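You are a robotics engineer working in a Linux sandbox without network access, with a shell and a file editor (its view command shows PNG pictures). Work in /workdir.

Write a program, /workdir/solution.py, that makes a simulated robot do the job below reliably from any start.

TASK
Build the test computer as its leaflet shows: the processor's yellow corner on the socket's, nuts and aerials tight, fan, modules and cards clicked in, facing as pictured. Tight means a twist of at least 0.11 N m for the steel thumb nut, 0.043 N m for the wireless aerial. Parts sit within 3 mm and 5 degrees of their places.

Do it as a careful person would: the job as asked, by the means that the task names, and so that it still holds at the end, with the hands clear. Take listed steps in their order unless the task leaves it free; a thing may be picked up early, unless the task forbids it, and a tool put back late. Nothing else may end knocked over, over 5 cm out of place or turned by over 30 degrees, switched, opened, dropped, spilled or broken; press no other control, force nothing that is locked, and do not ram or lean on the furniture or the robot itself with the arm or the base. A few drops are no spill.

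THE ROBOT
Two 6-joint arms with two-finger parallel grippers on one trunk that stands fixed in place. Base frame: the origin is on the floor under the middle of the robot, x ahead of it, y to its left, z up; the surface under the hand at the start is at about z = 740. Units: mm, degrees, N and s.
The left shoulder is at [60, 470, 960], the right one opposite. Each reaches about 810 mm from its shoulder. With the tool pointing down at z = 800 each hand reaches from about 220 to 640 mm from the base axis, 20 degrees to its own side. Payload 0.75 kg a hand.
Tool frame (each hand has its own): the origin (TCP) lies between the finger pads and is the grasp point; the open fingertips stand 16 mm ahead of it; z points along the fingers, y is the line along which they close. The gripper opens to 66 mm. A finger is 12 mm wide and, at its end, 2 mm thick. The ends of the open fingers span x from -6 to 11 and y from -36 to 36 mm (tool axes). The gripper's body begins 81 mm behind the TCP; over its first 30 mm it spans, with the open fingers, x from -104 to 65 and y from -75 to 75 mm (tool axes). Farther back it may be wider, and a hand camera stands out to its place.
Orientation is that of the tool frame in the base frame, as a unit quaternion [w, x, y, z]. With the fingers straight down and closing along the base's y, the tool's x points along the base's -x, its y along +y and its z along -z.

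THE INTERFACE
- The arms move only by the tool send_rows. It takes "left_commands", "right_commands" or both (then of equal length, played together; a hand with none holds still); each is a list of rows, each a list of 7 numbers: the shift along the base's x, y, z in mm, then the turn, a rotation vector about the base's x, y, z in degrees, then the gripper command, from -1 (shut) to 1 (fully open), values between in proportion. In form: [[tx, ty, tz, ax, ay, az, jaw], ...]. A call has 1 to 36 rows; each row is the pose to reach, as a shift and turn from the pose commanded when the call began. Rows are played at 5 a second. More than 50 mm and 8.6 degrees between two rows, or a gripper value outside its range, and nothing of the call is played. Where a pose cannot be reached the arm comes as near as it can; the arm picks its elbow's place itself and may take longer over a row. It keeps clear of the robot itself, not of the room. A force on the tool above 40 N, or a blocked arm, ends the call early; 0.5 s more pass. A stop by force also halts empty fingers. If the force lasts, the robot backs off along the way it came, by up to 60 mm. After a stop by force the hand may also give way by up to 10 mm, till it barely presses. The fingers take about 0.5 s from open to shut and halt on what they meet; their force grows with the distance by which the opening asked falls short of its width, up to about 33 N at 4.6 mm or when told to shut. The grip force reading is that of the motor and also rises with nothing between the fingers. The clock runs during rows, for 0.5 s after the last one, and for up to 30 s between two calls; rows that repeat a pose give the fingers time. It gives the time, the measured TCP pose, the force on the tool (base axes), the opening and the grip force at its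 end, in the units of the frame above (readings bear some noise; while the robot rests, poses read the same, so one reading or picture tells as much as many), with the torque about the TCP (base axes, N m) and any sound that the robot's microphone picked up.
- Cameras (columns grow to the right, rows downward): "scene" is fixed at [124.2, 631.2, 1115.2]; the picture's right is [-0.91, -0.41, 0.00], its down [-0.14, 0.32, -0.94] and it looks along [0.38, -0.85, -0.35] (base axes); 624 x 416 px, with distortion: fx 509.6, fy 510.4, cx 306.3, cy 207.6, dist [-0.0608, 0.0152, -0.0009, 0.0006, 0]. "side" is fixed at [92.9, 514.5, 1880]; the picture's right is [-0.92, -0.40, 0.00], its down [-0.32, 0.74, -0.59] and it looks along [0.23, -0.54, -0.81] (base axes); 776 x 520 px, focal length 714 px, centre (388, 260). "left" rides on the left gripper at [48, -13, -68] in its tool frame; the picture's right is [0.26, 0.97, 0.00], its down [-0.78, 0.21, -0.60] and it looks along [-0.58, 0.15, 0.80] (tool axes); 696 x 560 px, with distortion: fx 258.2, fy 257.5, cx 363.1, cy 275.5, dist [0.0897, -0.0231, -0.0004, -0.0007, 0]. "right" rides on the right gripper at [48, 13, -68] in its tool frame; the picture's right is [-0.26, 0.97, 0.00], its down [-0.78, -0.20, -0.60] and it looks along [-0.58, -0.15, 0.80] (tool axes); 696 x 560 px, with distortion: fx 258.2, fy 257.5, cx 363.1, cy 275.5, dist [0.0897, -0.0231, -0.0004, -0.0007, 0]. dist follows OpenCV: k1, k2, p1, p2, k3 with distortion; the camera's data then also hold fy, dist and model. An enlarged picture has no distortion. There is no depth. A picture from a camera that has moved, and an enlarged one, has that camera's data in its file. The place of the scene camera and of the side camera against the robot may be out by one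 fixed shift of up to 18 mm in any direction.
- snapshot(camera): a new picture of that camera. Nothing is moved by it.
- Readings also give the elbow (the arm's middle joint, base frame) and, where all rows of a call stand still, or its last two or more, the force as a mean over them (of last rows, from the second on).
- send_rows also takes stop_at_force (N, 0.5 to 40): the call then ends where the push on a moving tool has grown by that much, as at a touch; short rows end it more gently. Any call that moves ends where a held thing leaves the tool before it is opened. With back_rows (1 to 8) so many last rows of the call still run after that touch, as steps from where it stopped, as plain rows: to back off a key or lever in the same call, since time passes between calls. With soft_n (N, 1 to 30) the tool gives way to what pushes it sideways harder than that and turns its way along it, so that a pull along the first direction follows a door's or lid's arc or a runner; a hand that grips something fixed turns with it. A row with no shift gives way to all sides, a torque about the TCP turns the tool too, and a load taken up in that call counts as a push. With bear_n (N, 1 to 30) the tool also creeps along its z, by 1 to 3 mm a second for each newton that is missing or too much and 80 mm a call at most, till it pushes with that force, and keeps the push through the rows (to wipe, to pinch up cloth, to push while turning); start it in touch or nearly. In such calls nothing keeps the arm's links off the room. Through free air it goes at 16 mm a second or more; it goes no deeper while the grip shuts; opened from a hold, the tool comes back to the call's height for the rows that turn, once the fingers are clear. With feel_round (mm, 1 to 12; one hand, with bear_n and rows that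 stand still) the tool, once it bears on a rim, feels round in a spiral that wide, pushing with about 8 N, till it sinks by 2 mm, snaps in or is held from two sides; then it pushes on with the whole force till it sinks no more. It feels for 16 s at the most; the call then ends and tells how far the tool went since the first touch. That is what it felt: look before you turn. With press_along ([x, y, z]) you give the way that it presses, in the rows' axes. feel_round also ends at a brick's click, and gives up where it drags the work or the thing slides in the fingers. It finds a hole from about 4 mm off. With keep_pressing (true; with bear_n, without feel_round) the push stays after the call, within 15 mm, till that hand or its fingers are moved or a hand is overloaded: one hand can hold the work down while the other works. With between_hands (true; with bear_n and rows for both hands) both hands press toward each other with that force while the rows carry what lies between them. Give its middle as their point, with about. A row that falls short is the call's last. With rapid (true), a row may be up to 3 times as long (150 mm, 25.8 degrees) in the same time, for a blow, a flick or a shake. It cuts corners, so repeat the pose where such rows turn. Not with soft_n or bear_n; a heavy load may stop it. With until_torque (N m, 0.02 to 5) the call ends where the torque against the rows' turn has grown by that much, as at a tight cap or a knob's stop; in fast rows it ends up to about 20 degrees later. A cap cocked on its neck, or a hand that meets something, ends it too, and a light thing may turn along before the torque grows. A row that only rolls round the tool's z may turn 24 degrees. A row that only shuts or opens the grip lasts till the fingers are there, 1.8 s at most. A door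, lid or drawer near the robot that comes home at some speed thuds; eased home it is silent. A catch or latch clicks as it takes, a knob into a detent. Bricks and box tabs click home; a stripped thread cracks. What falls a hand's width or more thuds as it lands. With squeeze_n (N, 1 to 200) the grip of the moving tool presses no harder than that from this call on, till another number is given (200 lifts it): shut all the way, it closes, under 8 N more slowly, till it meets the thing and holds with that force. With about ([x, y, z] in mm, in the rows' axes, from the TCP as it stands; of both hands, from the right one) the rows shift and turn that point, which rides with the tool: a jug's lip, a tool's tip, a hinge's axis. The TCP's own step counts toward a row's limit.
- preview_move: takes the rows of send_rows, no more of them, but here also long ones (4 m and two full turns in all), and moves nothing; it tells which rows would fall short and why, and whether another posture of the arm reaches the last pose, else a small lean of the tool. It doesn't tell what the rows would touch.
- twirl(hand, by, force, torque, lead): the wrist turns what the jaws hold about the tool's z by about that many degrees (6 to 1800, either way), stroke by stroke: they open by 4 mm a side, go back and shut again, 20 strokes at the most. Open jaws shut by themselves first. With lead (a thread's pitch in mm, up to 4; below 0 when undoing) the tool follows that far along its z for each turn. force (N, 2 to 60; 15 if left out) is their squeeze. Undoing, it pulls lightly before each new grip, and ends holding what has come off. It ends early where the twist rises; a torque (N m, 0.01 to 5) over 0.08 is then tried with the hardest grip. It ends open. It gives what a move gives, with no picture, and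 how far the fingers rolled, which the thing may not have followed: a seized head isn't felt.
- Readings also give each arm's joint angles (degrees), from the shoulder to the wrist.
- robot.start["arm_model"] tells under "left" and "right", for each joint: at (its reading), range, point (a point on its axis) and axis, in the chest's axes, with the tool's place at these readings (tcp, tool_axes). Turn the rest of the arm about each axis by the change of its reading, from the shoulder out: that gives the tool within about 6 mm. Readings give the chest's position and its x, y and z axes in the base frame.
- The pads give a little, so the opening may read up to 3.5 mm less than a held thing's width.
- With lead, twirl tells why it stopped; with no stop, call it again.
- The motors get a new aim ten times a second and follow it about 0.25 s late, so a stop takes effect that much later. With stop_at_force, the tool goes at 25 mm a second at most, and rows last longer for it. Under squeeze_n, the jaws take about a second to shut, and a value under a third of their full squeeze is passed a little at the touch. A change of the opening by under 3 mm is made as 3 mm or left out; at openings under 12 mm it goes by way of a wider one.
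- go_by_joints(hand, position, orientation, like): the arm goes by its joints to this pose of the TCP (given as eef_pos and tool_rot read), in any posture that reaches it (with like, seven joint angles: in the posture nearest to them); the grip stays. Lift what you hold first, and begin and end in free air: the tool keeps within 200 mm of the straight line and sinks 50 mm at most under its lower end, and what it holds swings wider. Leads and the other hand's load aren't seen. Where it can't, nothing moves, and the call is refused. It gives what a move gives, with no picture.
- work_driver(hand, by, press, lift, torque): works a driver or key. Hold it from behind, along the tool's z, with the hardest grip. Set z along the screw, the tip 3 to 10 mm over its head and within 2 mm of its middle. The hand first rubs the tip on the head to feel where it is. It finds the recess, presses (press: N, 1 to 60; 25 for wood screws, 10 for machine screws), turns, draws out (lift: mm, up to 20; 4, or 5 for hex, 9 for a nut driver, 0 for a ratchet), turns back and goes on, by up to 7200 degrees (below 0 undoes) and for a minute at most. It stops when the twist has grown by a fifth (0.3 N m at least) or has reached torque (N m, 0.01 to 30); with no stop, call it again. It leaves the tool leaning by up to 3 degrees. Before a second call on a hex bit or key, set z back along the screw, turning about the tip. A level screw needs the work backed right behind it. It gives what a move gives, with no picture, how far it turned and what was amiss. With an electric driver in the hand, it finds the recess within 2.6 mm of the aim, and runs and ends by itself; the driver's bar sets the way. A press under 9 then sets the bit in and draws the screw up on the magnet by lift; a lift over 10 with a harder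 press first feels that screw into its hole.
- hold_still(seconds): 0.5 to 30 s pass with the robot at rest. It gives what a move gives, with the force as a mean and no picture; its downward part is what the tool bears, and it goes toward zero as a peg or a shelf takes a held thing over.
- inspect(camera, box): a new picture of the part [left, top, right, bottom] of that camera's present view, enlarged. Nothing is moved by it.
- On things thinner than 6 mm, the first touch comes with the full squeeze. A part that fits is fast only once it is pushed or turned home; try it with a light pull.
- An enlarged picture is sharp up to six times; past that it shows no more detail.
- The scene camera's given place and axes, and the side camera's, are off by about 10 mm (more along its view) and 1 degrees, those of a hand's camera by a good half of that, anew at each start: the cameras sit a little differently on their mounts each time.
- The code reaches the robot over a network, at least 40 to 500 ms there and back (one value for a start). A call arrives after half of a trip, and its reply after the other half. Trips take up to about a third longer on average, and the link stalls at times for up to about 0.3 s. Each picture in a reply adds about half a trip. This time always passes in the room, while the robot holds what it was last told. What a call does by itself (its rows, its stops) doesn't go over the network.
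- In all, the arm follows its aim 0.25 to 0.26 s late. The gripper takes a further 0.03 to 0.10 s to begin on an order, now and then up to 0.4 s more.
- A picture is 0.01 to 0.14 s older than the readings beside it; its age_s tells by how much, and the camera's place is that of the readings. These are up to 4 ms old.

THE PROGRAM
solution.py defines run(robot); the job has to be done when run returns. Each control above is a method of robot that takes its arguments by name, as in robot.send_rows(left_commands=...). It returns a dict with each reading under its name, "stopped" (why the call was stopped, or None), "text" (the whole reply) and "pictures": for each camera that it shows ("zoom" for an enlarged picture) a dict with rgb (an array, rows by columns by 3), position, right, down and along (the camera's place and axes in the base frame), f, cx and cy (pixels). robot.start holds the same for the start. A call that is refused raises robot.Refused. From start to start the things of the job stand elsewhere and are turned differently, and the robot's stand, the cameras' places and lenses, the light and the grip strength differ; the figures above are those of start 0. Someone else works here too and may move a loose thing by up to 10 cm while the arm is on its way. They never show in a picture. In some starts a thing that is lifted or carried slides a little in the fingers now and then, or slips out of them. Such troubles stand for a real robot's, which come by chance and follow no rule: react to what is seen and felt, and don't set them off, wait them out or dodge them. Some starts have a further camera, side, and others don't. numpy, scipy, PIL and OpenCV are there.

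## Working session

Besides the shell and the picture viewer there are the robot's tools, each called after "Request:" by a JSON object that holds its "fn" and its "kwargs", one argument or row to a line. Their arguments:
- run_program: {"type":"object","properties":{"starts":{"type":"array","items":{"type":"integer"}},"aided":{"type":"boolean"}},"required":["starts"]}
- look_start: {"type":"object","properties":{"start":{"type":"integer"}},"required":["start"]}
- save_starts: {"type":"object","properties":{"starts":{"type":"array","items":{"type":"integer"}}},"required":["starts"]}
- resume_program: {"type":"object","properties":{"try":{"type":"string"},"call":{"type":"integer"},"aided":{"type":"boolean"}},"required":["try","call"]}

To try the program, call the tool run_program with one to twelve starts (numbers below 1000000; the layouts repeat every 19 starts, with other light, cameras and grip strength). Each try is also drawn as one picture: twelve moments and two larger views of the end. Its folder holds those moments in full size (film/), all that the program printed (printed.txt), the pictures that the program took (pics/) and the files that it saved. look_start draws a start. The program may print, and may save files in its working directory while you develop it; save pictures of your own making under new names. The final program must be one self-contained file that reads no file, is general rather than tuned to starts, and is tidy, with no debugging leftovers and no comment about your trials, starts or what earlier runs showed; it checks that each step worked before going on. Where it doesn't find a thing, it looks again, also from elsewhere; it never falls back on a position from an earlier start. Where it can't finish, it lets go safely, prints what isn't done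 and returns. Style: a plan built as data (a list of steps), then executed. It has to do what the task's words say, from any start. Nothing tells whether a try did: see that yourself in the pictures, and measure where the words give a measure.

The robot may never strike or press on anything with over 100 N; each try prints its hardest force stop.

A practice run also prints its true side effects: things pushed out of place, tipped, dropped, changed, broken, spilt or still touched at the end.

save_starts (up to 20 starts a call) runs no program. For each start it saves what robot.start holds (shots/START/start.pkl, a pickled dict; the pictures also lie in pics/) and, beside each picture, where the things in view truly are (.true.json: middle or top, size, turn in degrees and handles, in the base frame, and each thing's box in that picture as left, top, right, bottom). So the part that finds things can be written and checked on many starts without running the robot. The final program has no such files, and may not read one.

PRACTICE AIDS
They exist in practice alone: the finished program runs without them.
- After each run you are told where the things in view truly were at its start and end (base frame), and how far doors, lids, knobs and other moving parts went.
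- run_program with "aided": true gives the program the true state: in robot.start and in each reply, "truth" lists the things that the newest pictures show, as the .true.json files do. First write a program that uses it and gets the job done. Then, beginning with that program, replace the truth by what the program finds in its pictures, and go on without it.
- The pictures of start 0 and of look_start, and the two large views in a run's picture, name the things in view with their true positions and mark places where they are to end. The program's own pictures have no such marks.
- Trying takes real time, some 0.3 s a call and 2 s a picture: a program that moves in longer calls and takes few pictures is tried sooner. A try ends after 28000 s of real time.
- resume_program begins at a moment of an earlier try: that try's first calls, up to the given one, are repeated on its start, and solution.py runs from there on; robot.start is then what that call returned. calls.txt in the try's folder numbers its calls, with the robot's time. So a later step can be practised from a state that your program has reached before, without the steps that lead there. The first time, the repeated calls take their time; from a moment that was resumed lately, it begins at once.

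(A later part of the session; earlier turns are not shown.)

```bash
cd /workdir && cat src/p_hold.py src/o_plan.py
```

```text
from o_plan import *


# ---------------------------------------------------------------- taking, passing on and letting go

DOWN = np.array([0, 0, -1.0])
PINCH = pose((3.5, 0, 12))
BACKS = (45, 30, 60, 80, 100, 20)       # from how far back a hand may come in


def above(frame, height):
    return shifted(frame, -height * DOWN)


def backed(tool, distance):
    return tool @ pose((0, 0, -distance))


def pinched(arm, in_hand):
    """The pose in the hand that is nearest to a given one and lies flat between the pads."""
    nominal = inverse(PINCH) @ inverse(arm.grip)
    step = offset(np.eye(4), inverse(PINCH) @ in_hand @ inverse(nominal))
    return PINCH @ nudged(np.eye(4), step * [1, 0, 1, 0, 1, 0]) @ nominal


def hiders(cell, part):
    return [(thing.shape.solids, thing.frame) for thing in cell.things if thing.frame is not None and thing is not part
            and norm(thing.middle - part.middle) < thing.shape.radius + part.shape.radius + 60]


def spread_between(shape, one, other):
    """How far the corners of a shape lie apart at two poses, at the most."""
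    return norm(carry(one, shape.corners) - carry(other, shape.corners), axis=1).max()


def measure(cell, part, views, swing=8):
    """Fits a held part's pose in the hand to some views, that hand's first; gives how well the edges support it.

    The part may have swung between the pads by about so many degrees; the greater a change, the more support it needs.
    """
    arm, shape, random = part.holder, part.shape, np.random.default_rng(0)
    pinch, expected = arm.tool @ PINCH, arm.tool @ pinched(arm, arm.in_hand)
    slopes = block_diag(pinch[:3, :3].T, pinch[:3, :3].T)
    slopes[:3, 3:] = pinch[:3, :3].T @ np.radians(np.cross(np.eye(3), pinch[:3, 3] - expected[:3, 3])).T
    belief = slopes.T @ trust((4, 0.3, 4), (0.8, swing, 0.8)) @ slopes
    sharp, own, others = [copy.copy(view.close or view) for view in views], views[0].doubt, hiders(cell, part)
    for view, enlarged in zip(views, sharp):
        enlarged.doubt = 0.1 if view.arm is arm else np.hypot(own, view.doubt)
    search = Search(sharp, [], [], (0, 0), (5, 5))

    def slid(starts, count, spreads):
        """The likeliest of many poses that lie slid between the pads from some poses."""
        slides = random.normal(size=(count, 6)) * [1, 0, 1, 0, swing / 4, 0] * np.resize(spreads, (count, 1))
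        slides = np.array([pinch @ nudged(np.eye(4), slide) for slide in slides]) @ inverse(pinch)
        frames = (slides[:, None] @ starts).reshape(-1, 4, 4)
        return frames[np.argsort(-search.edge_score(shape, frames, sharp, 100))]

    def worth(found):
        change = np.tanh(spread_between(shape, found[0], expected) / 5) * (0.02 if len(views) > 1 else 0.1)
        return found[1] * (0.15 + search.colour_score(shape, found[0][None], sharp, 900)[0]) * (1 - change)

    def best_of(starts):
        return max((fit(shape, start, sharp, (1.2, 0.8, 0.5, 0.3, 0.25), (expected, belief), others) for start in starts), key=worth)
    starts = []
    for start in slid(expected[None], 4000, (1.5, 3, 4, 7))[:150]:
        if len(starts) < 10 and all(spread_between(shape, start, other) > 3 for other in starts):
            starts.append(start)
    frame, support = best_of([expected] + [slid(start[None], 8 * swing, 0.6)[0] for start in starts])
    sight = unit(frame[:3, 3] - views[0].camera[:3, 3])
    for way in (sight, frame[:3, np.argmax(shape.high - shape.low)], sight):
        frame, support = best_of([shifted(frame, step * way) for step in (0, -1.5, 1.5, -3, 3)])
    if support < 0.25 + 0.17 * np.tanh(spread_between(shape, frame, expected) / 10):
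        frame, support = arm.tool @ arm.in_hand, 0
    arm.in_hand = inverse(arm.tool) @ frame
    if len(views) > 1 and support > 0.35 and views[1].doubt < own:
        seen = fit(shape, frame, [views[1].close or views[1]], (0.5, 0.3), (frame, trust(own, 0.01)), others)[0]
        arm.local = pose(seen[:3, 3] - frame[:3, 3]) @ arm.local
    part.frame = arm.tool @ arm.in_hand
    return support


def around(part, frame=None):
    """Points that frame a part in a picture."""
    shape = part.shape
    return carry(part.frame if frame is None else frame, shape.middle + 1.2 * (shape.corners - shape.middle))


def gauge(cell, part, watcher=None):
    """Sees how a part lies in the hand, again if it has slid; the other hand may watch from the side."""
    check_hold(cell, part.holder)
    for swing in (8, 8, 45):
        before = part.frame
        views = cell.looks((part.holder, watcher), around(part))
        support = measure(cell, part, views, swing)
        if support > 0.35 and (spread_between(part.shape, before, part.frame) < 4 or swing > 8):
            break


def check_hold(cell, arm):
    """Makes sure that a part is still between the fingers; if not, it is taken to lie below them."""
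    part = arm.held
    if part and not -4.5 < arm.gap - arm.width < 2.5:
        arm.held, part.holder, part.frame = None, None, above(part.frame, PCB - part.middle[2])
        raise Setback(f"the {part.name} has slipped from the {arm.side} hand")


def come_near(cell, arm, poses):
    """Takes an arm through free air to the first of some poses that it can get to."""
    for frame in poses:
        if arm.margin(frame) > -1:
            with contextlib.suppress(NoWay):
                return cell.travel(arm, frame)
    raise NoWay(f"no free way for the {arm.side} arm")


def approach(cell, arm, part, tool, gap):
    """Opens a hand and takes it to where it can come straight in to a pose on a part; shuns that grip if it cannot."""
    cell.jaws(arm, gap, squeeze_n=200)
    way = np.array([backed(tool, back) for back in range(0, max(BACKS) + 1, 5)])
    room = np.minimum.accumulate(cell.room(carry_balls(way, hand_balls(arm.sign, gap)), [part]).min(1))
    try:
        come_near(cell, arm, [way[back // 5] for back in BACKS if room[back // 5] > min(room[0], 1.5) - 1])
    except NoWay:
        cell.grips[part.kind].shun(inverse(part.frame) @ tool)
        raise


def take(cell, arm, part, grip, width, gap):
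    """Closes a hand on a part, whether that lies or is held out by the other hand."""
    approach(cell, arm, part, part.frame @ grip, gap)
    if part.holder:
        gauge(cell, part, arm)
    view = cell.look(arm, around(part)).sharpest(part.middle)
    view.doubt = 0.05
    place, support = fit(part.shape, part.frame, [view], (2, 1.2, 0.7, 0.4), (part.frame, trust(1.2, 2)), hiders(cell, part))
    if support < 0.3:
        raise Setback(f"the {part.name} is not where it was")
    tool = place @ grip
    landed = cell.land(arm, tool, tool[:3, 2], (14, 8, 4), [(0, 0, TIP)], (1.3, 1.1))
    arm.grip, arm.width = grip, width
    if landed and gap > width + 9:
        cell.jaws(arm, width + 6)
    in_hand = pinched(arm, inverse(arm.tool) @ place)
    if landed:
        cell.jaws(arm, 0)
    if not (landed and -4.5 < arm.gap - width < 4):
        cell.grips[part.kind].shun(grip)
        cell.jaws(arm, gap)
        draw_back(cell, arm, part)
        raise Setback(f"the {arm.side} hand did not get hold of the {part.name}")
    arm.held, arm.in_hand, arm.width, arm.hold_failed = part, in_hand, max(width, arm.gap), False
    part.holder = arm


def draw_back(cell, arm, part):
    """Draws an open hand back from a part, as far as it takes to be clear of it."""
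    tool, balls = arm.tool_at(arm.aim), hand_balls(arm.sign, arm.gap)
    skin = carry(inverse(tool) @ part.frame, part.shape.skin)
    within = TIP - skin[np.abs(skin[:, 0]) < 30, 2].min(initial=TIP)
    for back in (max(40, within + 12), 40, 25, 15):
        way = np.array(between(tool, backed(tool, back), 5))
        if arm.margin(way[-1]) > -2 and (back == 15 or cell.room(carry_balls(way, balls), [part]).min() > 0):
            return cell.line(arm, way[-1], 8, relax=True)


def let_go(cell, arm, gap, place=None):
    """Opens a hand and draws it back; the part stays at a place, or in the other hand."""
    part, arm.held = arm.held, None
    if part.holder is arm:
        part.holder, part.frame = None, place
    cell.jaws(arm, gap)
    draw_back(cell, arm, part)


def pick_up(cell, arm, part, grips):
    _, tools, gaps = hold_costs(cell, arm, part, part.frame, grips)
    part.frame = tools[0] @ inverse(grips.frames[0])
    cell.make_way(arm)
    take(cell, arm, part, grips.frames[0], grips.widths[0], gaps[0])
    cell.line(arm, above(arm.tool_at(arm.aim), 20), 5, relax=True)
    gauge(cell, part)


def place_for_hand(cell, part, place):
    """The one of a place's like poses that suits the hand that holds a part, and the opening to let go with there."""
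    arm = part.holder
    grips = cell.grips[part.kind].with_taken(inverse(arm.in_hand), arm.width).only([-1])
    costs, tools, gaps = hold_costs(cell, arm, part, place, grips)
    if not np.isfinite(costs[0]):
        raise Setback(f"the {part.name} has shifted in the {arm.side} hand")
    return tools[0] @ arm.in_hand, gaps[0]


def carry_over(cell, part, place, heights):
    """Brings a held part over a place."""
    arm, place = part.holder, place_for_hand(cell, part, place)[0]
    come_near(cell, arm, [above(place, height) @ inverse(arm.in_hand) for height in heights])
    check_hold(cell, arm)


def ease_down(cell, part, place, low, patience):
    """Lowers a held part to a height over a place, and stirs it where it sticks; gives the height that it gets to."""
    arm, stuck = part.holder, 0
    grip, height = inverse(arm.in_hand), part.frame[2, 3] - place[2, 3]
    while height > low + 0.7 and stuck <= patience:
        if stuck < 2:
            lower = above(place, max(height - 3.5, low - 0.5)) @ grip
            cell.press(arm, [lower] * 3, place[:3, 3], 2 * stuck)
        else:
            angles, radius = np.arange(1, 17) * np.pi / 4, 0.8 * (stuck - 1)
            stirs = np.c_[np.cos(angles), np.sin(angles), np.zeros((16, 3)), np.sin(1.5 * angles) * 40 / (30 + part.shape.radius)]
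            frames = [nudged(above(place, height - 1), radius * stir) @ grip for stir in (*stirs, *np.zeros((2, 6)))]
            cell.press(arm, frames, place[:3, 3], 2.5)
        before, height = height, part.frame[2, 3] - place[2, 3]
        stuck = stuck + 1 if height > before - 0.7 else 0
    return height


def shoves(cell, part):
    """Ways and lengths by which a lying part can slide freely to where a hand gets at it, the best first."""
    skin = carry_balls(part.frame, np.insert(part.shape.skin[::3], 3, 0, axis=1))
    least, options = min(cell.room(skin, [part]).min(), 0) - 1.5, []
    long_axis = part.frame[:3, np.argmax(part.shape.high - part.shape.low)]
    for angle in range(0, 360, 30):
        way = rz(angle) @ unit(long_axis * [1, 1, 0] + [1e-6, 0, 0])
        for length in range(5, 71, 5):
            moved = shifted(part.frame, length * way)
            on_table = (np.abs(part.middle[:2] + length * way[:2]) < (-FRONT - 25, 440)).all()
            if not on_table or cell.room(skin + np.r_[length * way, 0], [part]).min() < least:
                break
            if length % 15 == 10 and length > 15:
                cost = min(hold_costs(cell, arm, part, moved, cell.grips[part.kind])[0].min() for arm in cell.arms)
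                options.append((min(cost, 30) + 0.02 * length + cell.whims(1)[0], way, length))
    return [option[1:] for option in sorted(options, key=lambda option: option[0])]


def pushers(cell, arm, part, way, length):
    """The first and last pose for shut fingers that push a part along a way, with how awkward that is; or None."""
    skin = carry(part.frame, part.shape.skin)
    skin = skin[np.abs((skin - part.middle) @ np.cross(way, UP[0])) < 4]
    rear = skin[skin @ way < (skin @ way).min() + 4]
    behind = np.r_[part.middle[:2] + ((rear - part.middle) @ way).min() * way[:2], min(rear[:, 2].min() + 2, part.middle[2])]
    balls, options = hand_balls(arm.sign, 0), []
    for tilt, heading, roll in grid((0, 15, 30, 45), range(0, 360, 30), range(0, 360, 30)):
        tool = pose(behind, facing(rz(heading) @ ry(-tilt) @ DOWN, roll)) @ pose((-3.5, 0, -TIP))
        first, last = shifted(tool, -12 * way), shifted(tool, (length - 3) * way)
        if arm.margin(np.array([first, last, above(first, 30), above(last, 30)])).min() < 2:
            continue
        path = np.array(between(above(first, 20), first, 2) + between(first, last, 7))
        slack = (cell.room(carry_balls(path, balls), [part]) - needed_room(balls)).min()
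        touch = depth_in(part.shape.solids, carry(inverse(part.frame) @ tool, balls[:, :3])).min(1) - balls[:, 3]
        if slack > -0.5 and touch.min() > -7 and touch[balls[:, 2] < -5].min() > -3:
            options.append((0.05 * tilt + 3 * np.exp(-slack) + 2 * abs(tool[:3, 0] @ way), arm, first, last))
    return min(options, key=lambda option: option[0], default=None)


def shove(cell, part):
    """Pushes a lying part that no hand can get at to a better place."""
    for way, length in shoves(cell, part)[:10]:
        options = [option for arm in cell.arms if (option := pushers(cell, arm, part, way, length))]
        if options:
            _, arm, first, last = min(options, key=lambda option: option[0])
            cell.make_way(arm)
            cell.jaws(arm, 0)
            come_near(cell, arm, [above(first, height) for height in (30, 45, 20)])
            cell.look(arm)
            if cell.land(arm, first, DOWN, (14, 8, 4), [(0, 0, TIP)], (1.5, 1)):
                part.frame = shifted(part.frame, length * way)
                cell.line(arm, last, 3, stop_at_force=25)
            cell.line(arm, shifted(arm.tool_at(arm.aim), -4 * way - 30 * DOWN), 6, relax=True)
            return cell.jaws(arm, OPEN)
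    raise NoRoom(f"no hand can get at the {part.name}")
from n_scene import *


# ---------------------------------------------------------------- choosing the grips that bring a part to its place

PUT_DOWN, HAND_OVER = 7.0, 6.0      # what a change of grip costs


def free_map(cell, without):
    """How far each 5 mm square of the table lies from things and from edges."""
    free = np.zeros((181, 91), np.uint8)
    free[5:-5, 5:-13] = 1
    for thing in cell.things:
        if thing.frame is None or thing in without or thing.name in ("deck", "leaflet"):
            continue
        for solid in thing.shape.solids:
            corners = carry(thing.frame, solid[:3] + solid[3:6] * grid((-1, 1), (-1, 1), (-1, 1)))
            outline = cv2.convexHull(map_cells(corners).astype(np.int32))
            if corners[:, 2].max() > MAT + 1 or thing.kind:
                cv2.fillConvexPoly(free, outline, 0)
            cv2.polylines(free, [outline], True, 0, 1 + int(max(corners[:, 2].max() - 60, 0) / 6))
    return 5 * cv2.distanceTransform(free, cv2.DIST_L2, 3)


def map_cells(points):
    return np.clip((points[..., :2] + [225, 450]) / 5 + 0.5, 0, [90, 180]).astype(int)


def stations(cell, part, without):
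    """Poses in which a part can be put down for a while, within reach of both arms or near one of them."""
    shape, free = part.shape, free_map(cell, without)
    spots = grid(range(-190, 160, 10), range(-420, 421, 10), (0,))
    spots[:, 2] = MAT * (depth_in(TRAY.solids[:1], spots)[:, 0] < 0)
    distances = np.array([norm((spots - arm.shoulder)[:, :2], axis=1) for arm in cell.arms])
    strains = np.vstack([np.maximum(np.abs(distances - 440) - 40, 0), np.maximum(distances.max(0) - 520, 0)])
    strains, places = strains + 3 * np.maximum(FRONT + 70 - spots[:, 0], 0), []
    for up in part.kind.stands:
        height = np.abs(up) @ (shape.high - shape.middle)
        for yaw in [0] if up in UP and part.kind.round else range(0, 360, 30):
            lying = pose((0, 0, height), rz(yaw) @ turn(90 * np.cross(up, UP[0]))) @ pose(-shape.middle)
            columns, rows = np.moveaxis(map_cells(spots[:, None] + carry(lying, shape.feet[:, :3])), -1, 0)
            room = free[rows, columns].min(1)
            worth = np.where(room > 7, np.minimum(room, 30 + 1.2 * height) - 0.3 * strains + 8 * cell.whims(len(room)), -np.inf)
            places += [shifted(lying, spots[index]) for index in set(worth.argmax(1)) if room[index] > 7]
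    return places


def pair_costs(grips):
    """What it costs for two hands to hold a part by each two grips, and the turn of the second that does best."""
    hands = np.array([carry_balls(frame, coarse_hand(width + 10)) for frame, width in zip(grips.frames, grips.widths)])
    turns = grips.alike[::3] if grips.kind.round else grips.alike[:1]
    costs = np.full((len(turns), len(hands), len(hands)), np.inf)
    for cost, turning in zip(costs, turns):
        others = carry_balls(turning, hands.reshape(-1, 4))
        for row, hand, frame in zip(cost, hands, grips.frames):
            room = (cdist(hand[:, :3], others[:, :3]) - hand[:, 3:] - others[:, 3]).min(0).reshape(len(hands), -1).min(1)
            alike = (turning @ grips.frames)[:, :3, 2] @ frame[:3, 2]
            row[:] = np.where((room > 3) & (alike < 0.6), HAND_OVER + 8 * np.exp(-np.abs(room) / 6) + alike ** 2, np.inf)
    return costs.min(0), turns[costs.argmin(0)]


def meeting(cell, part, frames, widths):
    """A pose of a part, low over the table, at which the left and the right hand can hold it by a grip each, or None."""
    backed = [frame @ np.array([pose((0, 0, -back)) for back in (0, 15, 30, 50)]) for frame in frames]
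    hands = [hand_balls(arm.sign, min(width + 10, OPEN)) for arm, width in zip(cell.arms, widths)]
    if min(ball_gap(carry_balls(backed[one], hands[one]), carry_balls(frames[1 - one], hands[1 - one])).min()
           for one in (0, 1)) < 5.5:
        return None
    left, right = frames[0][:3, 2], frames[1][:3, 2]
    across = unit(right - left)
    below = unit(left + right + 0.01 * frames[0][:3, 0] - across * (across @ (0.01 * frames[0][:3, 0])))
    upright = inverse(pose((frames[0][:3, 3] + frames[1][:3, 3]) / 2, np.c_[np.cross(below, across), across, -below]))
    middle = (cell.arms[0].shoulder + cell.arms[1].shoulder) / 2
    options = grid((-180, -120, -60), (-60, 0, 60), range(90, 260, 30), (-25, 0, 25), (-25, 0, 25), (-30, 0, 30, 60, 90))
    places = np.array([pose((x, middle[1] + y, z), rz(heading) @ rx(lean) @ ry(-tip)) @ upright
                       for x, y, z, heading, lean, tip in options])
    margin = np.min([arm.margin(places @ tool) for arm, tools in zip(cell.arms, backed) for tool in tools[::3]], 0)
    worth = np.minimum(margin, 20) - 0.15 * options[:, 2] - 20 * (options[:, 0] < FRONT + 50) + 5 * cell.whims(len(options))
    places = places[margin > 4][np.argsort(-worth[margin > 4])]
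    balls = np.vstack([carry_balls(frame, coarse_hand(width + 10)) for frame, width in zip(frames, widths)]
                      + [part.shape.balls[::3]])
    free = cell.room(carry_balls(places, balls), [part]).min(1) > 22 if len(places) else np.zeros(0, bool)
    return places[free.argmax()] if free.any() else None


class Transfer:
    """The cheapest chain of grips that takes a part to a goal; without a goal, to any free spot."""

    def __init__(self, cell, part, goal, pushed=False):
        self.cell, self.part, self.goal = cell, part, goal
        self.grips = cell.grips[part.kind]
        if part.holder:
            self.grips = self.grips.with_taken(inverse(part.holder.in_hand), part.holder.width)
        self.start, self.end = np.full((2, 2, len(self.grips.frames)), np.inf)
        if part.holder:
            self.start[cell.arms.index(part.holder), -1] = 0
        else:
            self.start = self.costs_at(part.frame) + self.grips.flaws
        if goal is not None:
            self.end = self.costs_at(goal) + np.where(pushed & ~self.grips.pushes, 2 * HAND_OVER, 0)
        if part.holder and part.holder.hold_failed:
            self.end[:, -1] += 4 * PUT_DOWN

    def costs_at(self, place):
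        return np.array([hold_costs(self.cell, arm, self.part, place, self.grips)[0] for arm in self.cell.arms])

    def keep_some_grips(self):
        """Goes on with the grips that suit the start or the end best, and an even share of the others."""
        count = len(self.grips.frames)
        some = set(pick_some(130, count)) | {count - 1}
        for costs in (*self.start, *(self.end + self.grips.flaws)):
            order = np.argsort(costs)[:np.isfinite(costs).sum()]
            some |= set(order[:25]) | set(order[pick_some(45, len(order))])
        some = sorted(some)
        self.grips, self.start, self.end = self.grips.only(some), self.start[:, some], self.end[:, some]

    def chain(self, tables, pairs):
        """The cheapest way as a cost and a list of (side, grip, what follows, where or to which grip)."""
        values = [self.end if self.goal is not None else tables.min(0, initial=np.inf)]
        for _ in range(3):
            anew = values[-1] + self.grips.flaws
            waiting = PUT_DOWN + (tables + anew).min((1, 2), initial=np.inf)
            values.append(np.min([values[0], (tables + waiting[:, None, None]).min(0, initial=np.inf),
                                  (pairs + anew[::-1, None]).min(2)], 0))
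        side, grip = np.unravel_index((self.start + values[-1]).argmin(), self.start.shape)
        cost, links = self.start[side, grip] + values[-1][side, grip], []
        while np.isfinite(cost) and values[-1][side, grip] < values[0][side, grip]:
            value, anew = values.pop()[side, grip], values[-1] + self.grips.flaws
            takers = pairs[grip] + anew[1 - side]
            if takers.min() <= value + 1e-6:
                links.append((side, grip, "hand over", takers.argmin()))
                side, grip = 1 - side, takers.argmin()
            else:
                totals = tables[:, side, grip, None, None] + tables + anew
                station, *taker = np.unravel_index(totals.argmin(), totals.shape)
                links.append((side, grip, "put down", station))
                side, grip = taker
        last = ("set in", None) if self.goal is not None else ("put down", tables[:, side, grip].argmin() if len(tables) else 0)
        return cost, links + [(side, grip, *last)]

    def solve(self):
        """The first grip, what follows on it, and for that the place, or the other hand's grip and the meeting."""
        cell, part = self.cell, self.part
        direct = self.start + self.end
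        if direct.min() < min(self.start.min() + (self.end + self.grips.flaws).min() + HAND_OVER, 1e9) + 3 * bool(part.holder):
            side, grip = np.unravel_index(direct.argmin(), direct.shape)
            return cell.arms[side], self.grips.only([grip]), "set in", self.goal
        if not np.isfinite(self.start).any() or not (self.goal is None or np.isfinite(self.end).any()):
            raise NoRoom(f"there is no room to hold the {part.name}")
        self.keep_some_grips()
        places = stations(cell, part, [part] * (self.goal is not None or part.holder is not None))
        tables = np.array([[rough_costs(arm, place, self.grips) for arm in cell.arms] for place in places])
        tables = tables.reshape(-1, *self.start.shape)
        (pairs, turns), checked, meetings = pair_costs(self.grips), set(), {}
        for _ in range(80):
            cost, links = self.chain(tables, pairs)
            if not np.isfinite(cost):
                break
            sound = True
            for side, grip, action, detail in links:
                if action == "put down" and detail not in checked:
                    checked.add(detail)
                    tables[detail], sound = self.costs_at(places[detail]), False
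                if action == "hand over":
                    frames = [self.grips.frames[grip], turns[grip, detail] @ self.grips.frames[detail]]
                    order = slice(None, None, 1 - 2 * side)
                    place = meeting(cell, part, frames[order], self.grips.widths[[grip, detail]][order])
                    meetings[grip, detail] = frames[1], self.grips.widths[detail], place
                    if place is None:
                        pairs[grip, detail], sound = np.inf, False
            if sound:
                side, grip, action, detail = links[0]
                self.links = cost, links
                target = self.goal if action == "set in" else places[detail] if action == "put down" else meetings[grip, detail]
                return cell.arms[side], self.grips.only([grip]), action, target
        raise NoRoom(f"no chain of grips takes the {part.name} to its place")


def rough_costs(arm, place, grips):
    """The least that each grip may cost on a part that lies free at a place."""
    costs, tools = reach_costs(arm, place, grips, 20)
    level = carry(place, grips.kind.shape.feet[:, :3])[:, 2].min()
    some = np.isfinite(costs)
    balls = carry_balls(tools[some], np.vstack([BODY_BALLS, [(56, 0, -86, 22)]]))
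    costs[some] += np.where((balls[..., 2] - balls[..., 3]).min(1) > level + 4, 0.7, np.inf)
    return costs.min(0)
```

```bash
cd /workdir && cat src/k_cell.py; cat hooks.py build.py ck.py
```

```text
from j_arm import *


# ---------------------------------------------------------------- moving among the things

class Setback(Exception):
    """A step did not go as planned; the message says how."""


class Stopped(Setback):
    """The robot has ended a move early."""


class NoWay(Setback):
    """An arm cannot get to a pose through free air."""


class NoRoom(Setback):
    """No hand can get at a part."""


class Thing:
    """Something on the table, with its pose where that is known."""

    def __init__(self, name, shape, frame=None, kind=None, veil=0.0, fitted=False):
        self.name, self.shape, self.frame, self.kind, self.veil = name, shape, frame, kind, veil
        self.holder, self.fitted = None, fitted     # a thing that is fitted moves with the mainboard
        self.turned = 0.0                           # how far it has been turned down its thread

    @property
    def middle(self):
        return carry(self.frame, self.shape.middle)


def ball_gap(balls, others):
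    """The least distance from each set of balls to some other balls."""
    flat = balls.reshape(-1, 4)
    gaps = [(cdist(flat[first:first + 8000, :3], others[:, :3]) - others[:, 3]).min(1) for first in range(0, len(flat), 8000)]
    return (np.concatenate(gaps).reshape(balls.shape[:-1]) - balls[..., 3]).min(-1)


class Cell:
    """The robot and what it knows of the table."""

    def __init__(self, robot):
        self.robot = robot
        self.arms = [Arm(side, robot.start) for side in ("left", "right")]
        self.things, self.grips, self.heard, self.slides = [], {}, "", 0
        self.random, self.setbacks = np.random.default_rng(0), 0
        for arm in self.arms:
            self.anchor(arm)

    def other(self, arm):
        return self.arms[1 - self.arms.index(arm)]

    def whims(self, count):
        """Random worths that grow with a step's setbacks, so that a choice that has failed is not made again and again."""
        return self.setbacks * self.random.random(count)

    def call(self, control, **arguments):
        try:
            reply = getattr(self.robot, control)(**arguments)
        except self.robot.Refused as refusal:
            raise Setback(f"the robot has refused: {refusal}") from refusal
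        for arm in self.arms:
            arm.note(reply)
            if arm.held and arm.held.holder is arm:
                arm.held.frame = arm.tool @ arm.in_hand
        self.heard += reply["text"]
        return reply

    def anchor(self, arm):
        """Commands the pose that holds an arm where it stands, as all later rows count from the commanded pose."""
        arm.start_afresh()
        x, y, z, w = Rotation.from_matrix(arm.command[:3, :3]).as_quat()
        with contextlib.suppress(Setback):
            self.call("go_by_joints", hand=arm.side, position=arm.command[:3, 3].tolist(), orientation=[w, x, y, z],
                      like=np.insert(arm.read, 2, 0).tolist())

    def room(self, balls, skip=()):
        """How far each ball is from the table and from the things that lie on it, up to 30 mm."""
        flat = balls.reshape(-1, 4)
        room = np.minimum(flat[:, 2] - flat[:, 3], 30)
        for thing in self.things:
            if thing.frame is None or thing in skip or any(arm.held is thing for arm in self.arms):
                continue
            shape = thing.shape
            top = carry(thing.frame, shape.corners)[:, 2].max()
            near = np.nonzero(flat[:, 2] - flat[:, 3] - top < room)[0]
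            local = carry(inverse(thing.frame), flat[near, :3])
            close = norm(local - np.clip(local, shape.low, shape.high), axis=1) - flat[near, 3] < room[near]
            near, local = near[close], local[close]
            for part in range(0, len(near), 8000):
                some = near[part:part + 8000]
                room[some] = np.minimum(room[some], depth_in(shape.solids, local[part:part + 8000]).min(1) - flat[some, 3])
        return room.reshape(balls.shape[:-1])

    def load_balls(self, arm, gap=None):
        """Balls that fill a gripper and what it holds, in its tool frame."""
        balls = hand_balls(arm.sign, arm.gap if gap is None else gap)
        return np.vstack([balls, carry_balls(arm.in_hand, arm.held.shape.balls)]) if arm.held else balls

    def arm_balls(self, arm, with_load=True):
        balls = self.load_balls(arm) if with_load else hand_balls(arm.sign, arm.gap)
        return np.vstack([carry_balls(arm.tool, balls), arm.link_balls(arm.read)])

    def send(self, arm, reads, gaps=None, loads=None, relax=False, **options):
        """Plays joint readings to be reached, one a row, with the jaws' openings and the joint torques to push with.

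        With relax, the command ends in the middle of the joints' friction, where they do not creep.
        """
        poses = []
        for index, read in enumerate(reads):
            arm.lean = np.clip(arm.lean + (read - arm.aim) / 0.08, -1, 1)
            arm.trim = arm.trim * np.exp(-np.abs(read - arm.aim).max() / 25)
            arm.aim = read
            aim = read + arm.lag(read, arm.lean) + arm.trim + (0 if loads is None else loads[index] / STIFFNESS)
            poses.append(chain(arm.sign, aim)[0])
        if relax:
            arm.lean = arm.lean * 0.0
            poses.append(chain(arm.sign, arm.aim + arm.lag(arm.aim, arm.lean) + arm.trim)[0])
        gaps = [arm.jaw] * len(poses) if gaps is None else gaps
        rows, last = [], arm.command
        for frame, gap in zip(poses, gaps):
            distance, angle = apart(last, frame)
            rows += [(step, gap) for step in between(last, frame, int(max(distance / 48, angle / 8.3)) + 1)]
            last = frame
        while rows:
            count = next((index for index, (frame, _) in enumerate(rows[:36]) if apart(arm.command, frame)[1] > 160), 36)
            batch, rows = rows[:count], rows[count:]
            commands = [[*offset(arm.command, frame), float(np.clip(gap / 33 - 1, -1, 1))] for frame, gap in batch]
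            reply = self.call("send_rows", **{arm.side + "_commands": commands}, **options)
            arm.command, arm.jaw = batch[-1]
            if reply["stopped"] or "out of reach" in reply["text"]:
                self.anchor(arm)
                raise Stopped(f"the {arm.side} arm was {reply['stopped'] or 'kept from its aim'}")
        return reply

    def line(self, arm, frame, pace=12, **options):
        """Moves the tool straight to a pose, by so many millimetres a row."""
        start = arm.tool_at(arm.aim)
        distance, angle = apart(start, frame)
        reads = [arm.read_for(step) for step in between(start, frame, int(max(distance, 4 * angle) / pace) + 1)]
        if not np.isfinite(reads).all():
            raise Setback(f"the {arm.side} arm does not reach")
        return self.send(arm, reads + reads[-1:] * 2, **options)

    def trim(self, arm, share=0.6):
        """Corrects the commands to come by a share of how far the tool now is from its aim."""
        change = share * arm.correction(offset(arm.tool, arm.tool_at(arm.aim)))
        arm.lean = np.where(np.abs(change) > 0.15, np.sign(change), arm.lean)
        arm.trim = np.clip(arm.trim + change, -1.5, 1.5)

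    def close_in(self, arm, frame, direction, stops=(9, 4), relax=False):
        """Comes to a pose along a direction, stopping short of it to make up for the arm's sag and friction."""
        direction = np.asarray(direction)
        if (frame[:3, 3] - arm.tool[:3, 3]) @ direction < stops[0] + 3:
            self.line(arm, shifted(frame, -(stops[0] + 6) * direction), 7)
        for short in stops:
            self.line(arm, shifted(frame, -short * direction), 7)
            self.trim(arm)
        return self.line(arm, frame, 5, relax=relax)

    def land(self, arm, frame, direction, stops, points, tolerance):
        """Closes in on a pose till some points of the tool miss their places by little, sideways and along the way.

        Gives whether they came near; if not, something is in the way.
        """
        blocked = 0
        for attempt in range(5):
            self.close_in(arm, frame, direction, stops if attempt == 0 else stops[-2:], relax=True)
            miss = carry(arm.tool, points) - carry(frame, points)
            along = miss @ direction
            miss = np.array([norm(miss - np.outer(along, direction), axis=1).max(), abs(along.mean())])
            blocked += miss.max() > 3
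            if (miss < np.multiply(tolerance, 1 + 0.25 * attempt)).all() or blocked > 1:
                break
        return miss.max() < 3

    def leeway(self, arm, start, end, meeting):
        """How much room, up to 16 mm, a way leaves that is straight in the joints; less will do near its ends."""
        count = int(np.abs((end - start) * [1, 1, 0.8, 0.4, 0.4, 0.3]).max() / 1.5) + 2
        reads = np.linspace(start, end, count)
        base, bend = arm.base, arm.bend((start + end) / 2)
        balls = carry_balls(np.array([base @ chain(arm.sign, read + bend)[0] for read in reads]), self.load_balls(arm))
        gone, left = (norm(balls[..., :3] - balls[index, :, :3], axis=-1) for index in (0, -1))
        room = self.room(balls)
        leeway = room[room < np.minimum(room[0] + 0.25 * gone, np.maximum(room[-1], 0) + 0.25 * left) - 1.5].min(initial=16)
        others = self.arm_balls(self.other(arm))
        others = others[others[:, 3] > 4]
        links = ball_gap(np.array([arm.link_balls(read) for read in reads[::3]]), others)
        if leeway < 4 or links.min() < min(12, links[0] - 3):
            return 0
        large = balls[0, :, 3] > 4
        room = ball_gap(balls[:, large, None], others)
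        near_end = np.maximum(room[-1], 3) + 0.3 * left[:, large] if meeting else np.inf
        return leeway * (room > np.minimum(np.minimum(room[0] + 0.3 * gone[:, large], near_end) - 1.5, 24)).all()

    def raised(self, arm, read, height):
        """The posture that lifts the tool by a height, drawn toward the shoulder as far as its reach needs."""
        tool = arm.tool_at(read)
        inward = unit((arm.shoulder - tool[:3, 3]) * [1, 1, 0])
        for draw in (0, 20, 50, 100):
            frame = shifted(tool, draw * inward + [0, 0, height])
            if arm.margin(frame) > -4:
                return arm.read_for(frame)
        return read - np.array([0, 0.12, 0, 0, 0, 0]) * height

    def route(self, arm, goal, meeting=False):
        """Postures by which an arm gets to a posture without touching anything, and the room that they leave; or None."""
        if not np.isfinite(goal).all():
            return None
        known, heights = {}, sorted(itertools.product((0, 40, 90, 160), repeat=2), key=sum)

        def leeway(start, end):
            key = start.tobytes() + end.tobytes()
            if key not in known:
                known[key] = self.leeway(arm, start, end, meeting and end is goal)
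            return known[key]
        ups, downs = ({height: [self.raised(arm, read, height)] * (height > 0) for height in (0, 40, 90, 160)}
                      for read in (arm.aim, goal))
        hubs = [[], [self.raised(arm, (arm.aim + goal) / 2, 200)]] + [[arm.rest]] * (not arm.held)
        for need, hub, (up, down) in itertools.product((16, 8, 4), hubs, heights):
            way = [arm.aim, *ups[up], *hub, *downs[down], goal]
            if all(leeway(start, end) >= need for start, end in zip(way, way[1:])):
                return way, [leeway(start, end) for start, end in zip(way, way[1:])]
        return None

    def go(self, arm, goal):
        """Takes an arm to a posture through free air, moving the other arm aside if need be."""
        other = self.other(arm)
        way = self.route(arm, goal, other.held is not None)
        if way is None and not other.held:
            self.make_way(arm)
            way = self.route(arm, goal)
        if way is None and self.room(carry_balls(arm.tool, self.load_balls(arm))).min() < 2:
            self.send(arm, list(np.linspace(arm.aim, self.raised(arm, arm.aim, 40), 9)[1:]), relax=True)
            way = self.route(arm, goal, other.held is not None)
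        self.follow(arm, way)

    def follow(self, arm, way):
        """Goes along a route, the slower the less room it leaves."""
        if way is None:
            raise NoWay(f"no free way for the {arm.side} arm")
        (postures, leeways), reads, arm.local = way, [], np.eye(4)
        for start, end, leeway in zip(postures, postures[1:], leeways):
            sweep = np.abs((end - start) * [10, 10, 8, 5, 5, 4.5]).max()
            count = int(sweep / (leeway * (1.6 if arm.held else 2.25))) + 2
            share = np.arange(1, count + 1) / count
            reads += list(start + np.outer(share - 0.09 * np.sin(2 * np.pi * share), end - start))
        self.send(arm, reads + reads[-1:] * 2, relax=True)
        if apart(arm.tool, arm.tool_at(arm.aim))[0] > 25:
            self.anchor(arm)
            raise Stopped(f"the {arm.side} arm has not got to its aim")

    def make_way(self, arm):
        """Sends the other arm to its rest, if it holds nothing and can get there."""
        other = self.other(arm)
        if not other.held and np.abs(other.read - other.rest).max() > 5:
            with contextlib.suppress(NoWay):
                self.follow(other, self.route(other, other.rest))

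    def travel(self, arm, frame):
        self.go(arm, arm.read_for(frame))

    def press(self, arm, frames, point, forces):
        """Goes through some poses while it pushes down, at a point of the world, with a force for each."""
        reads = [arm.read_for(frame) for frame in frames]
        if not np.isfinite(reads).all():
            raise Setback(f"the {arm.side} arm does not reach")
        _, points, axes = chain(arm.sign, reads[-1])
        load = torques(points, axes, carry(inverse(arm.base), point), -arm.base[2, :3])
        return self.send(arm, reads, loads=np.outer(np.broadcast_to(forces, len(reads)), load))

    def feel_in(self, arm, force):
        """Lets the robot feel for the hole under a held part and push it in with a force; takes the push off again."""
        self.call("send_rows", **{arm.side + "_commands": [[0.0] * 6 + [-1.0]] * 2}, bear_n=force, feel_round=3,
                  press_along=(-arm.base[2, :3]).tolist())
        self.anchor(arm)

    def jaws(self, arm, gap, **options):
        """Opens or shuts a gripper where it stands."""
        commands = [[0.0] * 6 + [float(np.clip(gap / 33 - 1, -1, 1))]] * 2
        arm.jaw = gap
        reply = self.call("send_rows", **{arm.side + "_commands": commands}, **options)
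        if reply["stopped"]:
            self.anchor(arm)
        return reply

    # ------------------------------------------------------------ looking

    def view_of(self, arm, picture):
        """A hand camera's picture, placed in the world, and the joint readings that it was taken at."""
        camera = pose(picture["position"], square(np.stack([picture[axis] for axis in ("right", "down", "along")], 1)))
        read = unchain(arm.sign, camera @ inverse(arm.mount))
< truncated lines 296-321 >
...nt, count, information), least = board_by_specks(views, doubt[0] + 6, doubt[1] + 0.7, 80), 13
        view.doubt = 0.7
        if count >= least:
            there = about(-target)[:3]
            view.doubt = min(np.sqrt(0.01 + np.trace(there @ np.linalg.solve(information, there.T)) / 3), 0.7)
            view.camera, change = inverse(apparent) @ view.camera, self.follow_board(apparent)
            if count >= 14:
                arm.learn(view.read, change @ apparent, information)
            arm.local = view.camera @ inverse(arm.tool_at(view.read) @ arm.eye)
        if view.close:
            view.close.camera, view.close.doubt = view.camera, view.doubt
        return view

    def looks(self, arms, points):
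        """Pictures of some points by some hands, taken anew if they show that the mainboard has slid."""
        slides = self.slides
        views = [self.look(arm, points) for arm in arms if arm]
        return views if slides == self.slides else [self.look(arm, points) for arm in arms if arm]

    def follow_board(self, apparent):
        """Where the mainboard has slid, moves the world's frame with it; gives that change of frame."""
        slide = offset(np.eye(4), apparent) * [1, 1, 0, 0, 0, 1]
        if norm(slide * [1, 1, 0, 0, 0, 2]) < 2 or not any(thing.fitted for thing in self.things):
            return np.eye(4)
        change, self.slides = inverse(nudged(np.eye(4), slide)), self.slides + 1
        for thing in self.things:
            if thing.frame is not None and not thing.fitted:
                thing.frame = change @ thing.frame
        for arm in self.arms:
            arm.rebase(change)
        return change

    def zoom(self, view, points, margin=8):
        """An enlarged picture of some points of a view that was just taken; None where that would show no more."""
        pixels = view.project(points)
        low, high = np.maximum(pixels.min(0) - margin, 0), np.minimum(pixels.max(0) + margin, view.size - 1)
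        share = max(((high - low) / view.size).max(), 1 / 6)
        if (high <= low).any() or share > 0.6:
            return None
        half = share * (view.size - 1) / 2
        middle = np.clip((low + high) / 2, half, view.size - 1 - half)
        corners = np.r_[middle - half, middle + half].round().astype(int).tolist()
        picture = self.robot.inspect(camera=view.arm.side, box=corners)["pictures"]["zoom"]
        scale = 0.5 if share < 0.3 else 0.75
        return self.view_of(view.arm, dict(
            picture, rgb=cv2.resize(picture["rgb"], None, fx=scale, fy=scale, interpolation=cv2.INTER_AREA),
            f=picture["f"] * scale, fy=picture.get("fy", picture["f"]) * scale,
            cx=(picture["cx"] + 0.5) * scale - 0.5, cy=(picture["cy"] + 0.5) * scale - 0.5))
import pickle,time,os,io,traceback,glob
from PIL import Image
np.set_printoptions(precision=2,suppress=True,linewidth=200)
G=globals()
class Rec:
    def __init__(s,robot,n=0): s.r=robot;s.n=n;s.start=robot.start;s.Refused=robot.Refused;s.last=None;s.log=open('log.txt','a');s.t=0
    def __getattr__(s,name):
        def f(**k):
            s.n+=1;r=getattr(s.r,name)(**k)
            if 'left_eef_pos' in r: s.last=r;s.t=r.get('time_s',0)
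            extra=[l for l in r['text'].split('\n') if not l.startswith(('left_','right_','time_s','chest')) and 'joints allow' not in l and 'stops so far' not in l and name not in('snapshot','inspect')]
            if extra: say('   >>',name,' / '.join(extra)[:300])
            return r
        return f
REC=[None];ECHO=[False];import sys
def say(*a):
    t=f'[{REC[0].n}] '+' '.join(str(x) for x in a);ECHO[0] and sys.stdout.write(t+'\n');REC[0].log.write(t+'\n');REC[0].log.flush()
NAMED={k:v for k,v in G.items() if isinstance(v,(Kind,Shape,Thing))}
NAMED.update({k+'.shape':v.shape for k,v in list(NAMED.items()) if isinstance(v,Kind)})
IDS={id(v):k for k,v in NAMED.items()}
class Pk(pickle.Pickler):
    def persistent_id(s,o):
        if id(o) in IDS: return IDS[id(o)]
        if isinstance(o,Rec): return '@robot'
        if isinstance(o,type) and G.get(o.__name__) is o and o.__module__==Cell.__module__: return '#'+o.__name__
class Un(pickle.Unpickler):
    def persistent_load(s,k): return REC[0] if k=='@robot' else G[k[1:]] if k[0]=='#' else NAMED[k]
def checkpoint(cell,label):
    g=cell.__dict__.pop('grips',None)
    with open(f'ck_{REC[0].n:04d}_{label.replace(" ","_")}.pkl','wb') as f: Pk(f).dump((REC[0].n,cell))
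    cell.grips=g
def begin(robot):
    REC[0]=Rec(robot)
    if RESUME:
        n,cell=Un(open(glob.glob('/workdir/runs/'+RESUME+'*')[0],'rb')).load();REC[0].n=n
        say('resumed; joint mismatch',[np.abs(a.read-Arm(a.side,robot.start).read).max().round(2) for a in cell.arms])
    else:
        cell=Cell(REC[0]);cell.grips=all_grips();take_stock(cell);checkpoint(cell,'stock')
    for a in cell.arms: a.__dict__.setdefault('hold_failed',False)
    for t in cell.things: t.__dict__.setdefault("turned",0.)
    cell.grips=all_grips();return cell
def overlay(v,items,size=(330,264)):
    k=2;im=np.ascontiguousarray(cv2.resize((255*(v.rgb/255.)**(1/1.3)).astype(np.uint8),None,fx=k,fy=k,interpolation=cv2.INTER_CUBIC));U=[]
    for sh,X in items:
        u=(v.project(carry(X,sh.outline(carry(inverse(X),v.camera[:3,3]))[0]))+.5)*k-.5;U.append(u)
    u=np.clip(U[0],0,im.shape[1::-1]) if len(U[0]) else np.array([[0,0],im.shape[1::-1]]);c=(u.min(0)+u.max(0))/2;h=float(np.clip(max((u.max(0)-u.min(0))*[.5,.625])*1.35,60,im.shape[1]/2))
    im=cv2.resize(cv2.getRectSubPix(im,(int(2*h),int(1.6*h)),(float(c[0]),float(c[1]))),size,interpolation=cv2.INTER_AREA)
    for j,u in enumerate(U):
        for p in (u-c)*size[0]/int(2*h)+np.array(size)/2-.5:
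            if np.abs(p).max()<2000: cv2.circle(im,(int(p[0]*16),int(p[1]*16)),12,((255,0,255),(0,255,0))[j>0],-1,cv2.LINE_AA,4)
    return im
def shot(label,views,items):
    os.makedirs('dbg',exist_ok=True);im=np.hstack([overlay(v,items) for v in views]);cv2.putText(im,f'{REC[0].n} {label}',(3,14),0,.45,(255,255,0),1)
    Image.fromarray(im).save(f'dbg/{REC[0].n:04d}_{label.replace(" ","_")}.jpg',quality=88)
def pack(v): return None if v is None else dict(picture=v.picture,camera=v.camera,free=np.packbits(v.free>.5),doubt=v.doubt,mat=v.mat,close=pack(v.close),side=v.arm.side)
def keep(label,views,**k):
    if KEEP[0]: os.makedirs('dbg',exist_ok=True);pickle.dump(dict(views=[pack(v) for v in views],**k),open(f'dbg/{REC[0].n:04d}_{label.replace(" ","_")}.pkl','wb'))
KEEP=[True]
def wrap(name,owner=None):
    def deco(h):
        f=getattr(owner,name) if owner else G[name]
        def g(*a,**k): return h(f,*a,**k)
        setattr(owner,name,g) if owner else G.__setitem__(name,g)
    return deco
def tilt(X): return round(float(np.degrees(np.arccos(np.clip(X[2,2],-1,1)))),1)
@wrap('measure')
def _(f,cell,part,views,*a,**k):
    arm=part.holder;before=arm.in_hand;keep('hand',views,kind=part.name,tool=arm.tool,in_hand=before,grip=arm.grip,others=hiders(cell,part));r=f(cell,part,views,*a,**k)
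    say('  measure',part.name,f'sup {r:.2f} gap {arm.gap:.1f}','change',offset(np.eye(4),inverse(PINCH)@arm.in_hand@inverse(before)@PINCH),'doubt',np.array([v.doubt for v in views]))
    shot('hand',[v.close or v for v in views],[(part.shape,part.frame)]);return r
@wrap('find',Search)
def _(f,s,kind,*a,**k):
    q,X=f(s,kind,*a,**k)
    if X is not None and a:
        c=carry(X,kind.shape.middle);say('  find',kind.name,f'{q:.2f}',c,'tilt',tilt(X),'moved %.1f %.0f'%apart(X@pose(kind.shape.middle),a[0][0]@pose(kind.shape.middle)),'twins',np.array(s.weighed[-len(kind.twins):]))
        shot('find',[v.sharpest(c) for v in s.views],[(kind.shape,X)]);keep('find',s.views,kind=kind.name,hint=a[0][0],found=X,known=[(IDS.get(id(a)),b) for a,b in s.known])
    elif q<.33: say('  coarse',kind.name,f'{q:.2f}')
    return q,X
@wrap('solve',Transfer)
def _(f,T):
    T.links=None;t0=time.process_time();r=f(T);a,g,act,tg=r
    say('  plan',T.part.name,a.side,act,f'{time.process_time()-t0:.1f}s',f'{(T.start+T.end).min():.1f}' if not T.links else f'{T.links[0]:.1f} '+' '.join('LR'[l[0]]+':'+l[2] for l in T.links[1]));return r
FITS=[None]
@wrap('fit')
def _(f,*a,**k):
    r=f(*a,**k);FITS[0]=(a,r);return r
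@wrap('take')
def _(f,cell,arm,part,grip,width,gap):
    X=part.frame;FITS[0]=None
    try: return f(cell,arm,part,grip,width,gap)
    finally:
        if FITS[0]:
            a,(Y,sup)=FITS[0];say('  take',part.name,arm.side,f'tilt {180-tilt(Y@grip):.0f} open {gap:.0f} sup {sup:.2f} refit',offset(X,Y),f'gap {arm.gap:.1f}/{width}','miss',offset(Y@grip,arm.tool));shot('take',a[2],[(part.shape,Y)])
def part_of(cell,kind): return [t for t in cell.things if t.kind is kind and not t.fitted][0]
def state(cell,arm): 
    r=REC[0].last;return f"F {np.array(r.get(arm.side+'_mean force',r[arm.side+'_force']))} T {np.array(r[arm.side+'_torque'])}"
@wrap('jaws',Cell)
def _(f,cell,arm,gap,**k):
    r=f(cell,arm,gap,**k)
    if gap==0: say('  shut',arm.side,f'gap {arm.gap:.1f} force',r[arm.side+'_finger_force'])
    return r
@wrap('send',Cell)
def _(f,cell,arm,reads,*a,**k):
    before=arm.read;r=f(cell,arm,reads,*a,**k);moved=next((q for q in reads[::-1] if np.abs(q-reads[-1]).max()>1e-6),before)
    with open('moves.txt','a') as o: o.write(' '.join(f'{v:.3f}' for v in np.r_[REC[0].n,arm.sign,bool(k.get('relax')),k.get('loads') is not None,cell.grips[arm.held.kind].weight if arm.held else 0,before,arm.aim,unchain(arm.sign,arm.command),arm.read,arm.lean,arm.trim,reads[-1]-moved])+'\n')
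    return r
@wrap('land',Cell)
def _(f,cell,arm,frame,*a,**k):
    n=REC[0].n;r=f(cell,arm,frame,*a,**k);say('  land',REC[0].n-n,'calls',offset(frame,arm.tool));return r
@wrap('press',Cell)
def _(f,cell,arm,frames,point,forces):
    cell.n_heard=len(cell.heard);r=f(cell,arm,frames,point,forces)
    if VERBOSE[0]: say('    press',len(frames),f'{np.max(forces):.0f}N',(arm.held.frame[:3,3]-point).round(1))
    return r
VERBOSE=[True]
@wrap('seen_at')
def _(f,cell,part,place,*a):
    r=f(cell,part,place,*a);b=FITS[0][0];Y,s=r;say('  seat',part.name,f'{s:.2f}',offset(place,Y));shot('seat',b[2],[(part.shape,Y)]);return r
@wrap('follow_board',Cell)
def _(f,cell,A):
    r=f(cell,A)
    if r[0,3]: say('  board slid',offset(np.eye(4),A))
    return r
@wrap('weigh',Search)
def _(f,s,kind,*a):
    r=f(s,kind,*a);s.weighed=getattr(s,'weighed',[])+[r[0]];return r
@wrap('best_stroke')
def _(f,cell,part,*a):
    t0=time.process_time();r=f(cell,part,*a);say('  stroke',r[0].side,'spare',r[2],'len',len(r[3])*STROKE_STEP,'tilt',180-tilt(r[3][0]),r[3][0][:3,3],f'{time.process_time()-t0:.1f}s');return r
@wrap('set_in')
def _(f,cell,part,step):
    checkpoint(cell,'held '+part.name);say('  set_in',part.holder.side,'tilt',180-tilt(step.place@inverse(part.holder.in_hand)));return f(cell,part,step)
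@wrap('tighten')
def _(f,cell,part,step):
    checkpoint(cell,'loose '+part.name);return f(cell,part,step)
QUICK=[False]
class Enough(Exception): pass
@wrap('send',Cell)
def _(f,cell,arm,reads,*a,**k):
    if 'until_torque' in k and QUICK[0]:
        cell.strokes+=1
        if cell.strokes>QUICK[0]: cell.quick_arm=arm;raise Enough
    try: return f(cell,arm,reads,*a,**k)
    except Stopped as e:
        say('  stopped',e);raise
@wrap('tighten')
def _(f,cell,part,step):
    cell.strokes=0
    try: return f(cell,part,step)
    except Enough:
        arm=cell.quick_arm;cell.jaws(arm,arm.gap+12,squeeze_n=200);draw_back(cell,arm,part);seen_at(cell,part,part.frame,(arm,))
def dev_run(robot,steps=None,quick=0):
    QUICK[0]=quick;t0=time.time();cell=begin(robot);bad=[0];times=[f'stock {time.time()-t0:.0f}']
    def pr(*a):
        REC[0].log.write('!! '+' '.join(map(str,a))+'\n');REC[0].log.flush();sys.stdout.write(f'!! [{REC[0].n}] '+' '.join(map(str,a))[:200]+'\n');bad[0]+=1
        if bad[0]>4: raise Enough
    G['print']=pr
    for i in steps or range(len(PLAN)):
        if i in cell.__dict__.setdefault('did',set()): continue
        t0=time.time();say('STEP',i,PLAN[i].title,f'sim {REC[0].t:.0f}s');bad[0]=0
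        try: carry_out(cell,PLAN[i]);cell.did.add(i);checkpoint(cell,f'done{i}');times.append(f'{i}:{time.time()-t0:.0f}')
        except (Enough,Setback): checkpoint(cell,f'failed{i}');times.append(f'{i}:FAILED');bad[0]=-99;withdraw(cell)
    withdraw(cell);sys.stdout.write(' '.join(times)+f' calls {REC[0].n} sim {REC[0].t:.0f}\n')
@wrap('feel_in',Cell)
def _(f,cell,arm,force,**k):
    r=f(cell,arm,force,**k);say('    bear',force,k,arm.held.frame[:3,3].round(1));return r
@wrap('shove')
def _(f,cell,part):
    checkpoint(cell,'shove');m=part.middle;r=f(cell,part);say('  shoved',part.name,part.middle-m);return r
import glob,re,sys
out=[]
for f in sorted(glob.glob('/workdir/src/[a-z]_*.py')):
    s=re.sub(r'^from [a-z]_\w+ import \*\n+','',open(f).read(),flags=re.M);out.append(s.strip('\n'))
code='\n\n\n'.join(out)+'\n'
if len(sys.argv)>1:
    code+='\n\nimport sys;sys.path[:0]=["/workdir"]\nexec(compile(%r,"hooks","exec"))\n'%open('/workdir/hooks.py').read()
    if sys.argv[1]!='-': code+=open(sys.argv[1]).read()
    code+='\nRESUME=%r\n'%(sys.argv[2] if len(sys.argv)>2 else None)
open('/workdir/solution.py','w').write(code);compile(code,'solution.py','exec')
"offline: from ck import *; cell=load('021_start9/ck_0146')"
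import subprocess,os,sys,glob,re,types
_code='\n'.join(re.sub(r'^from [a-z]_\w+ import \*\n+','',open(f).read(),flags=re.M) for f in sorted(glob.glob('/workdir/src/[a-z]_*.py')))
open('/tmp/all.py','w').write(_code);exec(compile(_code,'/tmp/all.py','exec'))
exec(open('/workdir/hooks.py').read().split("def wrap(")[0])
def load(name):
    n,cell=Un(open(glob.glob('/workdir/runs/'+name+'*')[0],'rb')).load();cell.grips=all_grips();[a.__dict__.setdefault('hold_failed',False) for a in cell.arms];[t.__dict__.setdefault("turned",0.) for t in cell.things];cell.__dict__.update(slides=0,setbacks=0,random=np.random.default_rng(0));return cell
def nearest(cell,balls,skip=()):
    out=[]
    for t in cell.things:
        if t.frame is not None and t not in skip:
            d=depth_in(t.shape.solids,carry(inverse(t.frame),balls[:,:3])).min(1)-balls[:,3];out.append((round(d.min(),1),t.name,balls[d.argmin()].round()))
    return sorted(out,key=lambda o:o[0])[:3]
def unpack(d,cell):
    if d is None: return None
    v=View(d['picture'],d['camera']);v.free=np.unpackbits(d['free'])[:v.free.size].reshape(v.free.shape).astype(np.float32);v.doubt=d['doubt'];v.mat=d['mat'];v.picture=d['picture']
    v.arm=[a for a in cell.arms if a.side==d['side']][0];v.close=unpack(d['close'],cell);return v
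def views_of(f,cell):
    d=pickle.load(open(glob.glob('/workdir/runs/'+f+'*.pkl')[0],'rb'));return [unpack(v,cell) for v in d['views']],d
KIND={k.name:k for k in KINDS}
def show(rows,size=(440,352)):
    Image.fromarray(np.vstack([np.hstack([overlay(v,[(sh,X)],size) for v in vs]) for vs,sh,X in rows])).save('/tmp/a.png')
tilt=lambda X: round(float(np.degrees(np.arccos(np.clip(X[2,2],-1,1)))),1)
```

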